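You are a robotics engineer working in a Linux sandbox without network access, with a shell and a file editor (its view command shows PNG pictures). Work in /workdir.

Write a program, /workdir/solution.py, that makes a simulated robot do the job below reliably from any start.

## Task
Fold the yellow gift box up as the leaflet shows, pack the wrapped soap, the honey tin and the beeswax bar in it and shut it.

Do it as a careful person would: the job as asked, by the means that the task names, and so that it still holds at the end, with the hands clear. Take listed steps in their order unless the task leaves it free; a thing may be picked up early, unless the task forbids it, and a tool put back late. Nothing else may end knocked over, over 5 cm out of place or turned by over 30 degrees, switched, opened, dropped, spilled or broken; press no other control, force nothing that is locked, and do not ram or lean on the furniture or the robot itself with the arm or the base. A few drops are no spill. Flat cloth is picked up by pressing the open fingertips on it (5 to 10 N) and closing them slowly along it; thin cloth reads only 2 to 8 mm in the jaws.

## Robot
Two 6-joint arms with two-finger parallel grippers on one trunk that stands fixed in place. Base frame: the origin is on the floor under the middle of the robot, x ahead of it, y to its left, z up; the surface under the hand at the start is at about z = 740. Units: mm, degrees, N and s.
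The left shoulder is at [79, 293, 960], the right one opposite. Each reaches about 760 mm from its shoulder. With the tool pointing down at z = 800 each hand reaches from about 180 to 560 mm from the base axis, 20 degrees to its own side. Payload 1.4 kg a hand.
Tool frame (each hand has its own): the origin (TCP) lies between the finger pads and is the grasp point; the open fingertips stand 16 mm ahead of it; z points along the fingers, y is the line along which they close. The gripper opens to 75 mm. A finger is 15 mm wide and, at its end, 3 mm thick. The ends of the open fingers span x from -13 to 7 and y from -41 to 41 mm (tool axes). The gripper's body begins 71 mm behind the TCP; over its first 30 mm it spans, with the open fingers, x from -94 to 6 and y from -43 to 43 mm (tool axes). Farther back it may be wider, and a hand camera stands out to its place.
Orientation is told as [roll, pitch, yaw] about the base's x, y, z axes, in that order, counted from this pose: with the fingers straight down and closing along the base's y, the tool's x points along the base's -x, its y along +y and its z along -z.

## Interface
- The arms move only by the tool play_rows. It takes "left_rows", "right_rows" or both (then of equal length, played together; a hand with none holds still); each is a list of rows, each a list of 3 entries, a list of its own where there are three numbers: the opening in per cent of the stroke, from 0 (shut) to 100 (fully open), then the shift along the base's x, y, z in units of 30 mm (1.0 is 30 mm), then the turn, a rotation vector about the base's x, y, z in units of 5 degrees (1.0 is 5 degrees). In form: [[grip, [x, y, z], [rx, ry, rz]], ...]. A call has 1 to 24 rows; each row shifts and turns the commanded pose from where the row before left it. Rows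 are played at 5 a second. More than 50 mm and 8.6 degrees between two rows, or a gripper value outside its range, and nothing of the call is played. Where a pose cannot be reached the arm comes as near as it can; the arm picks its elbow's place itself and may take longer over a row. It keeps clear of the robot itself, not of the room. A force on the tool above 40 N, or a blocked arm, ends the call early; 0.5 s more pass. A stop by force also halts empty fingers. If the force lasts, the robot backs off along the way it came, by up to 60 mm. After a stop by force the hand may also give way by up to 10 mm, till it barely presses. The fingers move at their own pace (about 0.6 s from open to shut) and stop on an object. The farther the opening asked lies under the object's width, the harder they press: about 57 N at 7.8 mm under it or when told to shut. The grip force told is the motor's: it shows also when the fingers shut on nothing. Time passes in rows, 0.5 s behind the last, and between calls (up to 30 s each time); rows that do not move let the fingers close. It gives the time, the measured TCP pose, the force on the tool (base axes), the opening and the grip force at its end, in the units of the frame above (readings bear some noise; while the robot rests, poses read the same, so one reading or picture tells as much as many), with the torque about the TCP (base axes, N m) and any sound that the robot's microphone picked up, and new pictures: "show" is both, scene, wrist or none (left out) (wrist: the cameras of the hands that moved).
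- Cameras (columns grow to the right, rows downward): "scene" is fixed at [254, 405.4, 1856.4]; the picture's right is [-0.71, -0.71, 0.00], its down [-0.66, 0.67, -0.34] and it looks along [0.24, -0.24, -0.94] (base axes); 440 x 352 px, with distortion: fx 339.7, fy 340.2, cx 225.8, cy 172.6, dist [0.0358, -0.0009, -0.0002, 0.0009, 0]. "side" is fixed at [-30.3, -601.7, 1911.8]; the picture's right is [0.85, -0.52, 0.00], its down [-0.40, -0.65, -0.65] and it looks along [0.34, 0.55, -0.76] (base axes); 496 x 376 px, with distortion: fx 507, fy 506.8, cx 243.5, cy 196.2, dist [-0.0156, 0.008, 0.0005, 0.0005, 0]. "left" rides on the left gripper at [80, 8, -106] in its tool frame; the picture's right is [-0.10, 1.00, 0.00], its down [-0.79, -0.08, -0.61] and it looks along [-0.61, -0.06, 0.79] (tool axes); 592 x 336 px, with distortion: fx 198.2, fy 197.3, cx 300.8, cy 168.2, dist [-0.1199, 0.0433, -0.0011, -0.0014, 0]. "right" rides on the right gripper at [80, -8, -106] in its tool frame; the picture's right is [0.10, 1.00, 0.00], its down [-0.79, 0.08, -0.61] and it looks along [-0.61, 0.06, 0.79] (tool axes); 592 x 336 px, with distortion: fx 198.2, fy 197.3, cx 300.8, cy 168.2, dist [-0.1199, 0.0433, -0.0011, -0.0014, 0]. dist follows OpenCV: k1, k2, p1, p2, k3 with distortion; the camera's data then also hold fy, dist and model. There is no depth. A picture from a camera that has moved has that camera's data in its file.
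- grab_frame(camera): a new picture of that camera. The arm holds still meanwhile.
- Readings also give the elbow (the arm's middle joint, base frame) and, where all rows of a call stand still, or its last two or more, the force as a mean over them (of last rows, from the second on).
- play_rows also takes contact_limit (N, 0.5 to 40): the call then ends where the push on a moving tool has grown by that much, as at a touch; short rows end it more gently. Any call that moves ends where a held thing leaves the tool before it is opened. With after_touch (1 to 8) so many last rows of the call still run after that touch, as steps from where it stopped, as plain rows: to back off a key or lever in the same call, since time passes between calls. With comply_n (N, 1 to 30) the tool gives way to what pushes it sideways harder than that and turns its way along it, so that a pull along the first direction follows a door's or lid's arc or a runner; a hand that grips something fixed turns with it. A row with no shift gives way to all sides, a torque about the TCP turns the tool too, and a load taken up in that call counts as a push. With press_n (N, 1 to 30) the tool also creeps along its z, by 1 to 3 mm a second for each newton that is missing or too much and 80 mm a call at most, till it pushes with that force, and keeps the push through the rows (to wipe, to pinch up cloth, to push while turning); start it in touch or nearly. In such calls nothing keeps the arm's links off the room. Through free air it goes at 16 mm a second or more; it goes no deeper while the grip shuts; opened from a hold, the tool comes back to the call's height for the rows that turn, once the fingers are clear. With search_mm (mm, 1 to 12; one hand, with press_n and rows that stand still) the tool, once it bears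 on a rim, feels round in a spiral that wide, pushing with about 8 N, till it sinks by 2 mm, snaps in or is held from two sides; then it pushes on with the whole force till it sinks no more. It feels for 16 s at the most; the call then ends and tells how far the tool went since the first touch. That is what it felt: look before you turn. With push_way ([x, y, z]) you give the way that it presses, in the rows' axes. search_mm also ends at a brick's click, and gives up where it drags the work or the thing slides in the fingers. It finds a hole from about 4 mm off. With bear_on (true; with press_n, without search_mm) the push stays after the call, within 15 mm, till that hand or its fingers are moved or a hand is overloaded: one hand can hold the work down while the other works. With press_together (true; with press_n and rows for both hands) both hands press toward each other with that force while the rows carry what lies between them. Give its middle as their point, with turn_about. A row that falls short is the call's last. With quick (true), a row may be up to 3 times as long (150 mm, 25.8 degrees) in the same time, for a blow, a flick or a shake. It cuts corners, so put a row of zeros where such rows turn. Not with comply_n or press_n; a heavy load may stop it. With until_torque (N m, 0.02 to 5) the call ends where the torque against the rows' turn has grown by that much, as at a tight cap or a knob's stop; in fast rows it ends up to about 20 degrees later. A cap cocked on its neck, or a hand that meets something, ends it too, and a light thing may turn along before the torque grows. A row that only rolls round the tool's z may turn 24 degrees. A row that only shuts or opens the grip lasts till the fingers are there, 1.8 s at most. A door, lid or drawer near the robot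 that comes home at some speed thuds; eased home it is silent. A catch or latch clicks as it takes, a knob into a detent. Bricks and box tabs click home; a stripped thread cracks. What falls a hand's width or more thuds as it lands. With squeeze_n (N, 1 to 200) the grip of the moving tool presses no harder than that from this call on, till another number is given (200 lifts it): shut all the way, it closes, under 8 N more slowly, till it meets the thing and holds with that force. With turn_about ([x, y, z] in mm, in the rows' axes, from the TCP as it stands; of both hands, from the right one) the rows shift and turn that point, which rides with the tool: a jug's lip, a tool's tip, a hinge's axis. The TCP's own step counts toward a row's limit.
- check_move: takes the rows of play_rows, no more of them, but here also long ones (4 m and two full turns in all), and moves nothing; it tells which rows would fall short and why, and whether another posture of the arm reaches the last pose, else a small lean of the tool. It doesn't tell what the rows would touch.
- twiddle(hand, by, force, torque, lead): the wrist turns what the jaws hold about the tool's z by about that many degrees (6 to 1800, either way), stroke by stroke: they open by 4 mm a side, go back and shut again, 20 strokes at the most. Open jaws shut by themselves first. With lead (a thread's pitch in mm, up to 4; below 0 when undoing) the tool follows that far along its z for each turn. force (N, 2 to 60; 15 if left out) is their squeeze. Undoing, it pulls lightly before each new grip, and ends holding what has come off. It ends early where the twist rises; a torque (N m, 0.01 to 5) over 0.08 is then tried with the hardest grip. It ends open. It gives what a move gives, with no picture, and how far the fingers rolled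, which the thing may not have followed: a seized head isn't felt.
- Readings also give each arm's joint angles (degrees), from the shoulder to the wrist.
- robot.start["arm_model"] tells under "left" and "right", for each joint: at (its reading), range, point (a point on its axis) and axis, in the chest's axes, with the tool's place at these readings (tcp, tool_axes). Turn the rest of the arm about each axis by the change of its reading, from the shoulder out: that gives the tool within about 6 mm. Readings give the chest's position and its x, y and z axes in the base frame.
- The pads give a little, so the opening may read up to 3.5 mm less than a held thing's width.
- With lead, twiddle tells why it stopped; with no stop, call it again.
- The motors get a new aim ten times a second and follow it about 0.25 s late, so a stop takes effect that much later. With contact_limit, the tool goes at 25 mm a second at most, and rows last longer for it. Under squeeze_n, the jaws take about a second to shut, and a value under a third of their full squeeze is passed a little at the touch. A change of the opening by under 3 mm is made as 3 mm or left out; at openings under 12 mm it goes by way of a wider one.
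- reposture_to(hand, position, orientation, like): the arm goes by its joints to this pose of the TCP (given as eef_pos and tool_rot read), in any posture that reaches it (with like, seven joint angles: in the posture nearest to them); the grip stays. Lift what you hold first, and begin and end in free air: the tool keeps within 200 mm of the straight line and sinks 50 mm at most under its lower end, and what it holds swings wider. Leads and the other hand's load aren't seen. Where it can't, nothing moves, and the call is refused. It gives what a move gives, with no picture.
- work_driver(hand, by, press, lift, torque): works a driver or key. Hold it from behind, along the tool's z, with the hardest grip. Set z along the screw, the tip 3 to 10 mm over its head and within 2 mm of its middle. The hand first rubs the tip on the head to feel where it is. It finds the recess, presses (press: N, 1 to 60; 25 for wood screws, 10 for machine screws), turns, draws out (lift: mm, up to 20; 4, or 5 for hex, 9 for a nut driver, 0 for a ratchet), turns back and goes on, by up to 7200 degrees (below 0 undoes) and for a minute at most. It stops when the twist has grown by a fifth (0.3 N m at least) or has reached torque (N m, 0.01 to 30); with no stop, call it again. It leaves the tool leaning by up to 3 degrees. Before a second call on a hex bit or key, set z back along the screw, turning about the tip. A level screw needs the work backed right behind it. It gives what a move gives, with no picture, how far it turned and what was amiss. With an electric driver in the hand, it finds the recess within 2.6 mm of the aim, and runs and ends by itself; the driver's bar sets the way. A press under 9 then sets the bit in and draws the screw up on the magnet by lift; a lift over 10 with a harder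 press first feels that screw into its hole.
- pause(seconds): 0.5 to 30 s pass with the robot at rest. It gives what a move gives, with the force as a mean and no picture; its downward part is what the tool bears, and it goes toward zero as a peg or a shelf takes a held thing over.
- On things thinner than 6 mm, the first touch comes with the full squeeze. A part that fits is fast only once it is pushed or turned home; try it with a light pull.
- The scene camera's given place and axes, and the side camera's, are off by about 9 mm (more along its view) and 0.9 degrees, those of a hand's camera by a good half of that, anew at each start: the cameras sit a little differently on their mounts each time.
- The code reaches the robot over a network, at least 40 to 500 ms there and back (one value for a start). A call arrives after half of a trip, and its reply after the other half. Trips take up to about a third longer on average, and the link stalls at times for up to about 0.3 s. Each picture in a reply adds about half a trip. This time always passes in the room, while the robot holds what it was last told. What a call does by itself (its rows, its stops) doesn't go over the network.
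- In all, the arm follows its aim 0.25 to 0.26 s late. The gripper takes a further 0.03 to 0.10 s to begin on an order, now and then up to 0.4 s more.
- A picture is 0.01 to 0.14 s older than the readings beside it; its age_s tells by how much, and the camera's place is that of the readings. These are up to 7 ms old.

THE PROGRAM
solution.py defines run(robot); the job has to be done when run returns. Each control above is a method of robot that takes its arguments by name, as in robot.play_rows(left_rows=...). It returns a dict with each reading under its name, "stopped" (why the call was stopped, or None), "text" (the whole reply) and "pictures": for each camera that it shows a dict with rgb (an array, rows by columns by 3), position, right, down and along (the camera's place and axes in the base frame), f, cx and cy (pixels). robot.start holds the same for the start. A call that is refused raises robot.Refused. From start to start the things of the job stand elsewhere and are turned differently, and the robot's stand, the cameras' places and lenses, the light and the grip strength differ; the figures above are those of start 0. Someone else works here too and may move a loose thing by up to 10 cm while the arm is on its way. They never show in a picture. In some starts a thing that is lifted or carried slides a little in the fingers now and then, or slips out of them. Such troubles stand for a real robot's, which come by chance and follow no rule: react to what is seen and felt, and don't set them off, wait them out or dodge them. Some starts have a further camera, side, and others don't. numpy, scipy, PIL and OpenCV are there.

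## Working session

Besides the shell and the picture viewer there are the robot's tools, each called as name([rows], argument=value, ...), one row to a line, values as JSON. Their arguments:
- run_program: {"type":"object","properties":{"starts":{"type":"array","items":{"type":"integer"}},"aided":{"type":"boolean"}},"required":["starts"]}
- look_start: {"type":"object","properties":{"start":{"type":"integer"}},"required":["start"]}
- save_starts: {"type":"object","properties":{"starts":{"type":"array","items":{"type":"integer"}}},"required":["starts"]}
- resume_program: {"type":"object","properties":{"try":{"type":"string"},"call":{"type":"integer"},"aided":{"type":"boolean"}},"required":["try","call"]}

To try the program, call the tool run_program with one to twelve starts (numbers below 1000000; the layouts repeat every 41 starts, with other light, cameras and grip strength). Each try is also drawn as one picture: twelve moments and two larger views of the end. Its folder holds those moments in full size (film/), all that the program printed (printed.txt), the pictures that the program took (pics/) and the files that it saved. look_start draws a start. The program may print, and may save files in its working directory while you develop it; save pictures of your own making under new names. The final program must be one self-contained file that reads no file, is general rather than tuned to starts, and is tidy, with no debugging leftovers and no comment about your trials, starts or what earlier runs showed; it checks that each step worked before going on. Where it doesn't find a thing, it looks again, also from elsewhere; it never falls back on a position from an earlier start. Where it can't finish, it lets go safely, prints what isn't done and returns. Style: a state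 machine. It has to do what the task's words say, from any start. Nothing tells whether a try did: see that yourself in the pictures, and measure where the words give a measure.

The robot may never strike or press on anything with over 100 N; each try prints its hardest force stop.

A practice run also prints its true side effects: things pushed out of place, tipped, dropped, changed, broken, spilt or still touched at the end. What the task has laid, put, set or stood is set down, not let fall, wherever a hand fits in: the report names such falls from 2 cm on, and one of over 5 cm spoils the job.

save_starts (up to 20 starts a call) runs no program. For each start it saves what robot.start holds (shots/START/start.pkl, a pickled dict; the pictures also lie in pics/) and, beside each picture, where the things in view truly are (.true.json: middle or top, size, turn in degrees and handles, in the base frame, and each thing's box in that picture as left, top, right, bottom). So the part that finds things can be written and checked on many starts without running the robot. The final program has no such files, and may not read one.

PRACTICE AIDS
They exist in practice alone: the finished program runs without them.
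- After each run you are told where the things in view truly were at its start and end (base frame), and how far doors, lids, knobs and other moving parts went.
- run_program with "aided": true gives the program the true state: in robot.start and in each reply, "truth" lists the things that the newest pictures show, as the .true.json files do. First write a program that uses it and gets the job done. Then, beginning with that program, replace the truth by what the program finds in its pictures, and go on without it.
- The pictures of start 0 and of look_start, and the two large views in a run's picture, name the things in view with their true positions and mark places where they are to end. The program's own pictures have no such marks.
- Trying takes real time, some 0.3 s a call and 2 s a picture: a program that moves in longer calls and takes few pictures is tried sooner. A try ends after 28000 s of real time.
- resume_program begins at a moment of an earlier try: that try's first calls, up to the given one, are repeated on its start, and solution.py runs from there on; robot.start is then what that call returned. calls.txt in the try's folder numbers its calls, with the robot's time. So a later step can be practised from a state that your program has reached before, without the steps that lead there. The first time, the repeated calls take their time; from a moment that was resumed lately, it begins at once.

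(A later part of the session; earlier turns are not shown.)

```bash
cd /workdir && wc -l x*.py e2*.py && cat b.sh
```

```text
   67 xbox.py
   21 xcal.py
   70 xlib.py
   94 xlib2.py
  140 xops.py
   14 xvec.py
   28 e2.py
   14 e20.py
   12 e21.py
    9 e22.py
   14 e23.py
  483 total
#!/bin/bash
# ./b.sh eN.py [run]   (run: embed that run's saved states so that a resume at a st() time needs no resync)
{ if [ -n "$2" ]; then echo "import base64,pickle;STATES=pickle.loads(base64.b64decode('$(base64 -w0 runs/$2*/states.pkl)'))"; else echo "STATES={}"; fi
cat xlib.py xcal.py xbox.py xlib2.py xops.py $1; } > solution.py
```

resume_program(try="042_start0", call=216, aided=true)

```text
start 0: the program ran to its end; ended at 491 s after 52 calls; force stops 0; side effects: gift box right front ear is still touched; picture: runs/043_start0/film.png
truly, at the start (base frame, mm): yellow gift box middle [371.0, 201.0, 741.0], turned -100.0 degrees; wrapped soap middle [510.0, -228.0, 756.0], turned -108.0 degrees; yellow gift box inside top [375.0, 200.0, 743.0], turned -100.0 degrees; honey tin middle [338.0, -181.0, 757.0], turned -105.0 degrees; beeswax bar middle [425.0, -204.0, 756.0], turned -101.0 degrees; goods board middle [425.0, -204.0, 744.0], turned -105.0 degrees; yellow gift box front wall middle [284.0, 216.0, 741.0], turned to 0.0 degrees (shut 90.0, open 0.0); yellow gift box back wall middle [458.0, 186.0, 741.0], turned to -0.0 degrees (shut 90.0, open 0.0); yellow gift box right outer wall middle [349.0, 78.0, 741.0], turned to -0.0 degrees (shut 90.0, open 0.0); yellow gift box right front ear middle [267.0, 110.0, 741.0], turned to -0.0 degrees (shut 90.0, open 0.0); yellow gift box right back ear middle [437.0, 80.0, 741.0], turned to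 0.0 degrees (shut 90.0, open 0.0); yellow gift box left front ear middle [304.0, 322.0, 741.0], turned to -0.0 degrees (shut 90.0, open 0.0); yellow gift box left outer wall middle [392.0, 324.0, 741.0], turned to -0.0 degrees (shut 90.0, open 0.0); yellow gift box right wall top middle [342.0, 39.0, 741.0], turned to 0.0 degrees (shut 90.0, open 0.0); yellow gift box left back ear middle [474.0, 292.0, 741.0], turned to 0.0 degrees (shut 90.0, open 0.0); yellow gift box left wall top middle [399.0, 363.0, 741.0], turned to 0.0 degrees (shut 90.0, open 0.0)
truly, at the end (base frame, mm): yellow gift box middle [434.0, 168.0, 742.0], turned -77.0 degrees; wrapped soap middle [510.0, -228.0, 756.0], turned -108.0 degrees; yellow gift box inside top [438.0, 169.0, 743.0], turned -77.0 degrees; honey tin middle [338.0, -181.0, 757.0], turned -105.0 degrees; beeswax bar middle [425.0, -204.0, 756.0], turned -101.0 degrees; yellow gift box right front ear middle [426.0, 78.0, 777.0], turned to 86.0 degrees (shut 90.0, open 0.0); yellow gift box right back ear middle [501.0, 90.0, 783.0], turned to 73.6 degrees (shut 90.0, open 0.0); yellow gift box right outer wall middle [463.0, 47.0, 747.0], turned to 9.0 degrees (shut 90.0, open 0.0); yellow gift box left wall top middle [415.0, 251.0, 815.0], turned to 81.3 degrees (shut 90.0, open 0.0); yellow gift box right wall top middle [472.0, 9.0, 753.0], turned to 0.1 degrees (shut 90.0, open 0.0); yellow gift box front wall middle [384.0, 157.0, 778.0], turned to 89.4 degrees (shut 90.0, open 0.0); yellow gift box left front ear middle [387.0, 245.0, 777.0], turned to 89.5 degrees (shut 90.0, open 0.0); yellow gift box left inner wall middle [416.0, 248.0, 780.0], turned to 98.0 degrees (shut 90.0, open 0.0); yellow gift box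 left outer wall middle [414.0, 255.0, 778.0], turned to 89.7 degrees (shut 90.0, open 0.0); yellow gift box back wall middle [500.0, 184.0, 774.0], turned to 64.1 degrees (shut 90.0, open 0.0); yellow gift box right inner wall middle [481.0, -28.0, 759.0], turned to -0.2 degrees (shut 90.0, open 0.0)
truly, parts that move: yellow gift box front wall turns from 90 (shut) to 0 (open) degrees: 0 at the start, 0 to 89.7 on the way, 89.4 at the end; yellow gift box back wall turns from 90 (shut) to 0 (open) degrees: -0 at the start, -0 to 92.8 on the way, 64.1 at the end; yellow gift box right outer wall turns from 90 (shut) to 0 (open) degrees: -0 at the start, -0 to 35.4 on the way, 9 at the end; yellow gift box right front ear turns from 90 (shut) to 0 (open) degrees: -0 at the start, -0 to 88.6 on the way, 86 at the end; yellow gift box right back ear turns from 90 (shut) to 0 (open) degrees: 0 at the start, 0 to 78.9 on the way, 73.6 at the end; yellow gift box left front ear turns from 90 (shut) to 0 (open) degrees: -0 at the start, -13.3 to 138.2 on the way, 89.5 at the end; yellow gift box left outer wall turns from 90 (shut) to 0 (open) degrees: -0 at the start, -2.1 to 90.3 on the way, 89.7 at the end; yellow gift box right wall top turns from 90 (shut) to 0 (open) degrees: 0 at the start, 0 to 0.1 on the way, 0.1 at the end
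gap 2.2 gf 35.4 rpy [ -0.1 -32.5  -0. ] M [-0.11, 0.21, 0.08] Fr [1.9, 3.1, 6.7]
458.7_let l [-37.9  90.5 115.4] goal [-37.9  90.  116.4] F [-0.6  0.1  0.5] B=68.1 F=87.9 LBe=72.4 LFe=80.9 LO=27.6 LT=1.2 RBe=73.7 RFe=87.2 RO=8.6 (438, 170, 742, 13, 0)
458.7_free l [-37.7  90.3 115.4] goal [-37.7  89.9 116.4] F [-0.6  0.1  0.5] B=68.1 F=87.9 LBe=72.4 LFe=80.9 LO=27.6 LT=1.2 RBe=73.7 RFe=87.2 RO=8.6 (438, 170, 742, 13, 0)
472.9_r1 l [  3.6  71.2 121.8] goal [  5.   67.6 123.4] F [-0.3 -1.3 -0.4] F=88.1 LBe=90.0 LFe=90.0 LI=10.3 LO=90.3 LT=12.2 LW=1.0 RBe=73.7 RFe=87.3 RO=8.6 (438, 170, 742, 12, 0)
474.2_r2 l [ 4.8 40.5 84. ] goal [ 5.  38.2 83.4] F [ 1.2 -1.1 -3.4] F=88.2 LBe=90.0 LFe=90.0 LI=12.4 LO=90.3 LT=72.4 LW=1.0 RBe=73.7 RFe=87.7 RO=8.6 (439, 169, 741, 12, 0)
475.6_r3 l [ 6.7 61.4 57.9] goal [ 5. 61. 55.] F [ 1.3 -0.7 -4.2] B=64.1 F=88.2 LBe=89.8 LFe=89.8 LI=19.1 LO=90.2 LT=93.3 RBe=73.7 RFe=87.7 RO=8.6 (439, 169, 741, 12, 0)
476.5_r4 l [ 7.5 58.6 36. ] goal [ 5. 61. 35.] F [ 0.1 -0.  -2.3] B=64.1 F=88.2 LBe=89.5 LFe=89.5 LI=35.6 LO=90.0 LT=93.2 RBe=73.7 RFe=87.7 RO=8.6 (439, 169, 741, 12, 0)
478.2_r5 l [ 8.9 69.7 31.3] goal [ 5. 72. 28.] F [ 1.2 -0.5 -3.7] B=64.1 F=88.5 LBe=89.5 LFe=89.5 LI=53.9 LO=90.0 LT=93.0 RBe=73.6 RFe=88.0 RO=8.7 (439, 168, 741, 12, 0)
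   gap 40.0 gf 0.5 rpy [  0.3 -32.8  -0.2] M [0.05, 0.09, 0.02] Fr [0.6, -1.4, 2.1]
479.6_r6 l [10.3 75.9 28.8] goal [ 5. 79. 24.] F [ 2.2 -0.7 -5.3] B=64.1 F=88.8 LBe=89.4 LFe=89.5 LI=70.3 LO=89.9 LT=92.9 RBe=73.6 RFe=88.6 RO=8.7 (439, 167, 741, 11, 0)
   gap 24.5 gf 1.6 rpy [  0.2 -32.8  -0.3] M [0.03, 0.09, 0.02] Fr [-0.3, -0.3, 3.0]
480.5_sq l [10.2 82.2 30.1] goal [ 5. 85. 28.] F [ 0.  -0.1 -1.6] B=64.1 F=88.5 LBe=89.5 LFe=89.5 LI=111.9 LO=90.0 LT=68.2 RBe=73.6 RFe=88.5 RO=8.8 (440, 166, 741, 11, 0)
   gap 8.7 gf 56.4 rpy [  0.1 -32.8  -0.6] M [0.08, -0.12, -0.1] Fr [-0.1, -0.2, 2.0]
TEXT ['heard: click']
485.5_dn l [-8.  86.3 13.9] goal [ 5. 85. 28.] F [-2.8  1.2 -7.1] B=64.1 F=89.3 LBe=89.4 LFe=89.5 LI=98.5 LO=89.7 LT=81.8 RBe=73.6 RFe=86.2 RO=9.0 (435, 168, 741, 13, 0)
   gap 9.6 gf 4.6 rpy [  0.3 -28.9  -0.7] M [0.03, -0.06, 0.07] Fr [2.5, -1.2, 6.9]
490.5_let l [-55.3  85.  115.9] goal [-53.3  85.  121.3] F [-1.9  0.5  3.6] B=64.1 F=89.4 LFe=89.5 LI=98.0 LO=89.7 LT=81.3 RBe=73.6 RFe=86.0 RO=9.0 (435, 168, 742, 13, 0)
490.5_end l [-52.   86.3 115.9] goal [-49.9  86.3 121.3] F [-1.9  0.5  3.6] B=64.1 F=89.4 LFe=89.5 LI=98.0 LO=89.7 LT=81.3 RBe=73.6 RFe=86.0 RO=9.0 (435, 168, 742, 13, 0)
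```

```bash
cd /workdir && cut -c1-220 runs/043_start0/printed.txt | head -60; cat e23.py
```

```text
restored
414.6_F90 r [-47.7 -52.8  43.4] goal [-51.1 -50.   43.5] F [ 0.3 -0.5 -3. ] B=92.8 F=89.5 LBe=88.1 LFe=82.0 LI=1.3 LO=28.4 LT=1.2 LW=1.0 RBe=76.6 RFe=78.4 (434, 167, 742, 10, 0)
418.4_let r [-49.6 -92.1 107.2] goal [-50.5 -90.  112.8] F [-0.4 -0.7  1.3] B=92.8 F=88.7 LBe=88.1 LFe=80.9 LI=1.3 LO=27.6 LT=1.2 LW=1.0 Lid=-11.3 RFe=78.4 RW=6.3 (434, 167, 742, 10, 0)
427.1_via r [ -58.5 -299.9  169.6] goal [ -60. -300.  170.] F [0.3 0.1 0.1] B=92.8 F=88.7 LBe=88.0 LFe=80.9 LI=1.3 LO=27.6 LT=1.2 LW=1.0 Lid=-11.3 RBe=76.5 (434, 167, 742, 11, 0)
434.7_r1 r [  5.1 -61.7 120.5] goal [  5.  -67.6 123.4] F [ 0.  -0.  -0.2] B=92.8 F=88.7 LBe=88.0 LFe=80.9 LI=1.3 LO=27.6 LT=1.2 LW=1.0 RBe=76.5 RFe=78.4 RW=6.3 (434, 167, 742, 11, 0)
436.0_r2 r [  5.3 -38.4  78.9] goal [  5.  -38.2  83.4] F [ 0.4  0.2 -0.8] B=92.7 LBe=88.0 LFe=80.9 LI=1.3 LO=27.6 LT=1.2 LW=1.0 Lid=-11.3 RBe=76.5 RFe=78.4 RW=6.3 (434, 167, 742, 11, 0)
437.4_r3 r [  3.1 -63.9  51.7] goal [  5. -61.  55.] F [ 0.8  0.8 -1.3] B=92.8 F=88.7 LBe=88.0 LFe=80.9 LO=27.6 LT=1.2 LW=1.0 RBe=76.4 RFe=78.4 RW=6.3 (434, 167, 742, 11, 0)
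438.3_r4 r [  4.2 -64.6  50.6] goal [  5. -61.  35.] F [ 4.7  2.8 -8. ] B=92.8 F=88.7 LBe=87.9 LFe=80.9 LO=27.6 LT=1.2 LW=1.0 RBe=76.4 RFe=78.4 RW=6.3 (434, 167, 741, 11, 0)
439.5_r5 r [  6.  -74.2  50.4] goal [  5. -72.  28.] F [  6.    3.5 -10. ] B=92.7 F=88.4 LBe=87.9 LFe=80.9 LO=27.6 LT=1.2 LW=1.0 RBe=77.2 RFe=79.7 RW=6.3 (435, 168, 741, 11, 0)
   gap 39.7 gf 1.0 rpy [ -2.  -33.7   0.4] M [-0.29, -0.01, -0.16] Fr [-0.6, 2.4, 8.0]
440.9_r6 r [  6.5 -79.8  50.2] goal [  5. -79.  24.] F [  6.7   3.6 -11.1] B=92.7 F=88.0 LBe=87.8 LFe=80.9 LO=27.6 LT=1.2 LW=1.0 RBe=77.8 RFe=80.9 RW=6.3 (435, 168, 741, 11, 0)
   gap 26.0 gf 1.6 rpy [ -1.7 -33.9   0.5] M [-0.27, -0.04, -0.12] Fr [-2.6, -0.2, 10.5]
442.3_sq r [ 10.1 -89.1  50.6] goal [  5. -85.  28.] F [ 4.4  3.2 -8.9] B=92.7 LBe=87.6 LFe=80.9 LO=27.6 LT=1.2 LW=1.0 RBe=78.6 RFe=81.7 RW=6.3 (438, 170, 741, 13, 0)
   gap 1.9 gf 56.2 rpy [ -1.9 -34.8  -0. ] M [-0.25, -0.04, -0.15] Fr [-0.8, 1.0, 8.7]
446.8_dn r [  7.4 -88.2  46.8] goal [  5. -85.  28.] F [  4.5   2.9 -22.6] B=92.8 LBe=87.3 LFe=80.9 LO=27.6 LT=1.2 LW=1.0 RBe=78.8 RFe=82.1 RW=6.3 (438, 170, 741, 13, 0)
   gap 2.5 gf 6.9 rpy [ -1.6 -34.    0.3] M [-0.16, -0.11, -0.09] Fr [-4.9, -3.0, 22.4]
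454.0_hold r [ -0.8 -83.4  42.4] goal [  0. -85.  45.] F [ 0.5  0.4 -6.7] F=87.5 LBe=87.3 LFe=80.9 LO=27.6 LT=1.2 LW=1.0 RBe=78.5 RFe=87.1 RO=0.4 RW=6.3 (438, 170, 741, 13, 0)
   gap 2.2 gf 35.4 rpy [ -0.1 -32.5  -0. ] M [-0.11, 0.21, 0.08] Fr [1.9, 3.1, 6.7]
458.7_let l [-37.9  90.5 115.4] goal [-37.9  90.  116.4] F [-0.6  0.1  0.5] B=68.1 F=87.9 LBe=72.4 LFe=80.9 LO=27.6 LT=1.2 RBe=73.7 RFe=87.2 RO=8.6 (438, 170, 742, 13, 0)
458.7_free l [-37.7  90.3 115.4] goal [-37.7  89.9 116.4] F [-0.6  0.1  0.5] B=68.1 F=87.9 LBe=72.4 LFe=80.9 LO=27.6 LT=1.2 RBe=73.7 RFe=87.2 RO=8.6 (438, 170, 742, 13, 0)
472.9_r1 l [  3.6  71.2 121.8] goal [  5.   67.6 123.4] F [-0.3 -1.3 -0.4] F=88.1 LBe=90.0 LFe=90.0 LI=10.3 LO=90.3 LT=12.2 LW=1.0 RBe=73.7 RFe=87.3 RO=8.6 (438, 170, 742, 12, 0)
474.2_r2 l [ 4.8 40.5 84. ] goal [ 5.  38.2 83.4] F [ 1.2 -1.1 -3.4] F=88.2 LBe=90.0 LFe=90.0 LI=12.4 LO=90.3 LT=72.4 LW=1.0 RBe=73.7 RFe=87.7 RO=8.6 (439, 169, 741, 12, 0)
475.6_r3 l [ 6.7 61.4 57.9] goal [ 5. 61. 55.] F [ 1.3 -0.7 -4.2] B=64.1 F=88.2 LBe=89.8 LFe=89.8 LI=19.1 LO=90.2 LT=93.3 RBe=73.7 RFe=87.7 RO=8.6 (439, 169, 741, 12, 0)
476.5_r4 l [ 7.5 58.6 36. ] goal [ 5. 61. 35.] F [ 0.1 -0.  -2.3] B=64.1 F=88.2 LBe=89.5 LFe=89.5 LI=35.6 LO=90.0 LT=93.2 RBe=73.7 RFe=87.7 RO=8.6 (439, 169, 741, 12, 0)
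478.2_r5 l [ 8.9 69.7 31.3] goal [ 5. 72. 28.] F [ 1.2 -0.5 -3.7] B=64.1 F=88.5 LBe=89.5 LFe=89.5 LI=53.9 LO=90.0 LT=93.0 RBe=73.6 RFe=88.0 RO=8.7 (439, 168, 741, 12, 0)
   gap 40.0 gf 0.5 rpy [  0.3 -32.8  -0.2] M [0.05, 0.09, 0.02] Fr [0.6, -1.4, 2.1]
479.6_r6 l [10.3 75.9 28.8] goal [ 5. 79. 24.] F [ 2.2 -0.7 -5.3] B=64.1 F=88.8 LBe=89.4 LFe=89.5 LI=70.3 LO=89.9 LT=92.9 RBe=73.6 RFe=88.6 RO=8.7 (439, 167, 741, 11, 0)
   gap 24.5 gf 1.6 rpy [  0.2 -32.8  -0.3] M [0.03, 0.09, 0.02] Fr [-0.3, -0.3, 3.0]
480.5_sq l [10.2 82.2 30.1] goal [ 5. 85. 28.] F [ 0.  -0.1 -1.6] B=64.1 F=88.5 LBe=89.5 LFe=89.5 LI=111.9 LO=90.0 LT=68.2 RBe=73.6 RFe=88.5 RO=8.8 (440, 166, 741, 11, 0)
   gap 8.7 gf 56.4 rpy [  0.1 -32.8  -0.6] M [0.08, -0.12, -0.1] Fr [-0.1, -0.2, 2.0]
TEXT ['heard: click']
485.5_dn l [-8.  86.3 13.9] goal [ 5. 85. 28.] F [-2.8  1.2 -7.1] B=64.1 F=89.3 LBe=89.4 LFe=89.5 LI=98.5 LO=89.7 LT=81.8 RBe=73.6 RFe=86.2 RO=9.0 (435, 168, 741, 13, 0)
   gap 9.6 gf 4.6 rpy [  0.3 -28.9  -0.7] M [0.03, -0.06, 0.07] Fr [2.5, -1.2, 6.9]
490.5_let l [-55.3  85.  115.9] goal [-53.3  85.  121.3] F [-1.9  0.5  3.6] B=64.1 F=89.4 LFe=89.5 LI=98.0 LO=89.7 LT=81.3 RBe=73.6 RFe=86.0 RO=9.0 (435, 168, 742, 13, 0)
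490.5_end l [-52.   86.3 115.9] goal [-49.9  86.3 121.3] F [-1.9  0.5  3.6] B=64.1 F=89.4 LFe=89.5 LI=98.0 LO=89.7 LT=81.3 RBe=73.6 RFe=86.0 RO=9.0 (435, 168, 742, 13, 0)
def run(robot):
    y=Y(robot)
    p,R,F=y.goal['right']
    y.to('right',*about(p,R,[-51.5,0,1.5],[0,9.5,0]),F=[1,0,-4]);y.st('F90','right')
    letgo(y,'right',80)
    R=rv([45,0,0])@tilt(0,32,0)
    y.to('right',[-80,-200,170]);y.grip['right']=82;y.jto('right',[-60,-300,170],R);y.st('via','right')
    roll(y,-1,32,be=32,x0=5);latch(y,-1,5)
    h='right';y.to(h,F=NF);y.to(h,grip=30,squeeze_n=200);y.to(h,[0,-85,45]);y.to(h,grip=0,squeeze_n=40);y.to(h,F=-6*Z);y.st('hold',h);gp(y,h)
    letgo(y,'left',90);y.st('free',cams=['left'])
    R=rv([-45,0,0])@tilt(0,32,0)
    y.to('left',[-80,200,170]);y.grip['left']=82;y.jto('left',[-60,300,170],R)
    roll(y,1,33,be=32,x0=5);latch(y,1,5)
    letgo(y,'left',110,40);y.st('end',cams=['left'])
```

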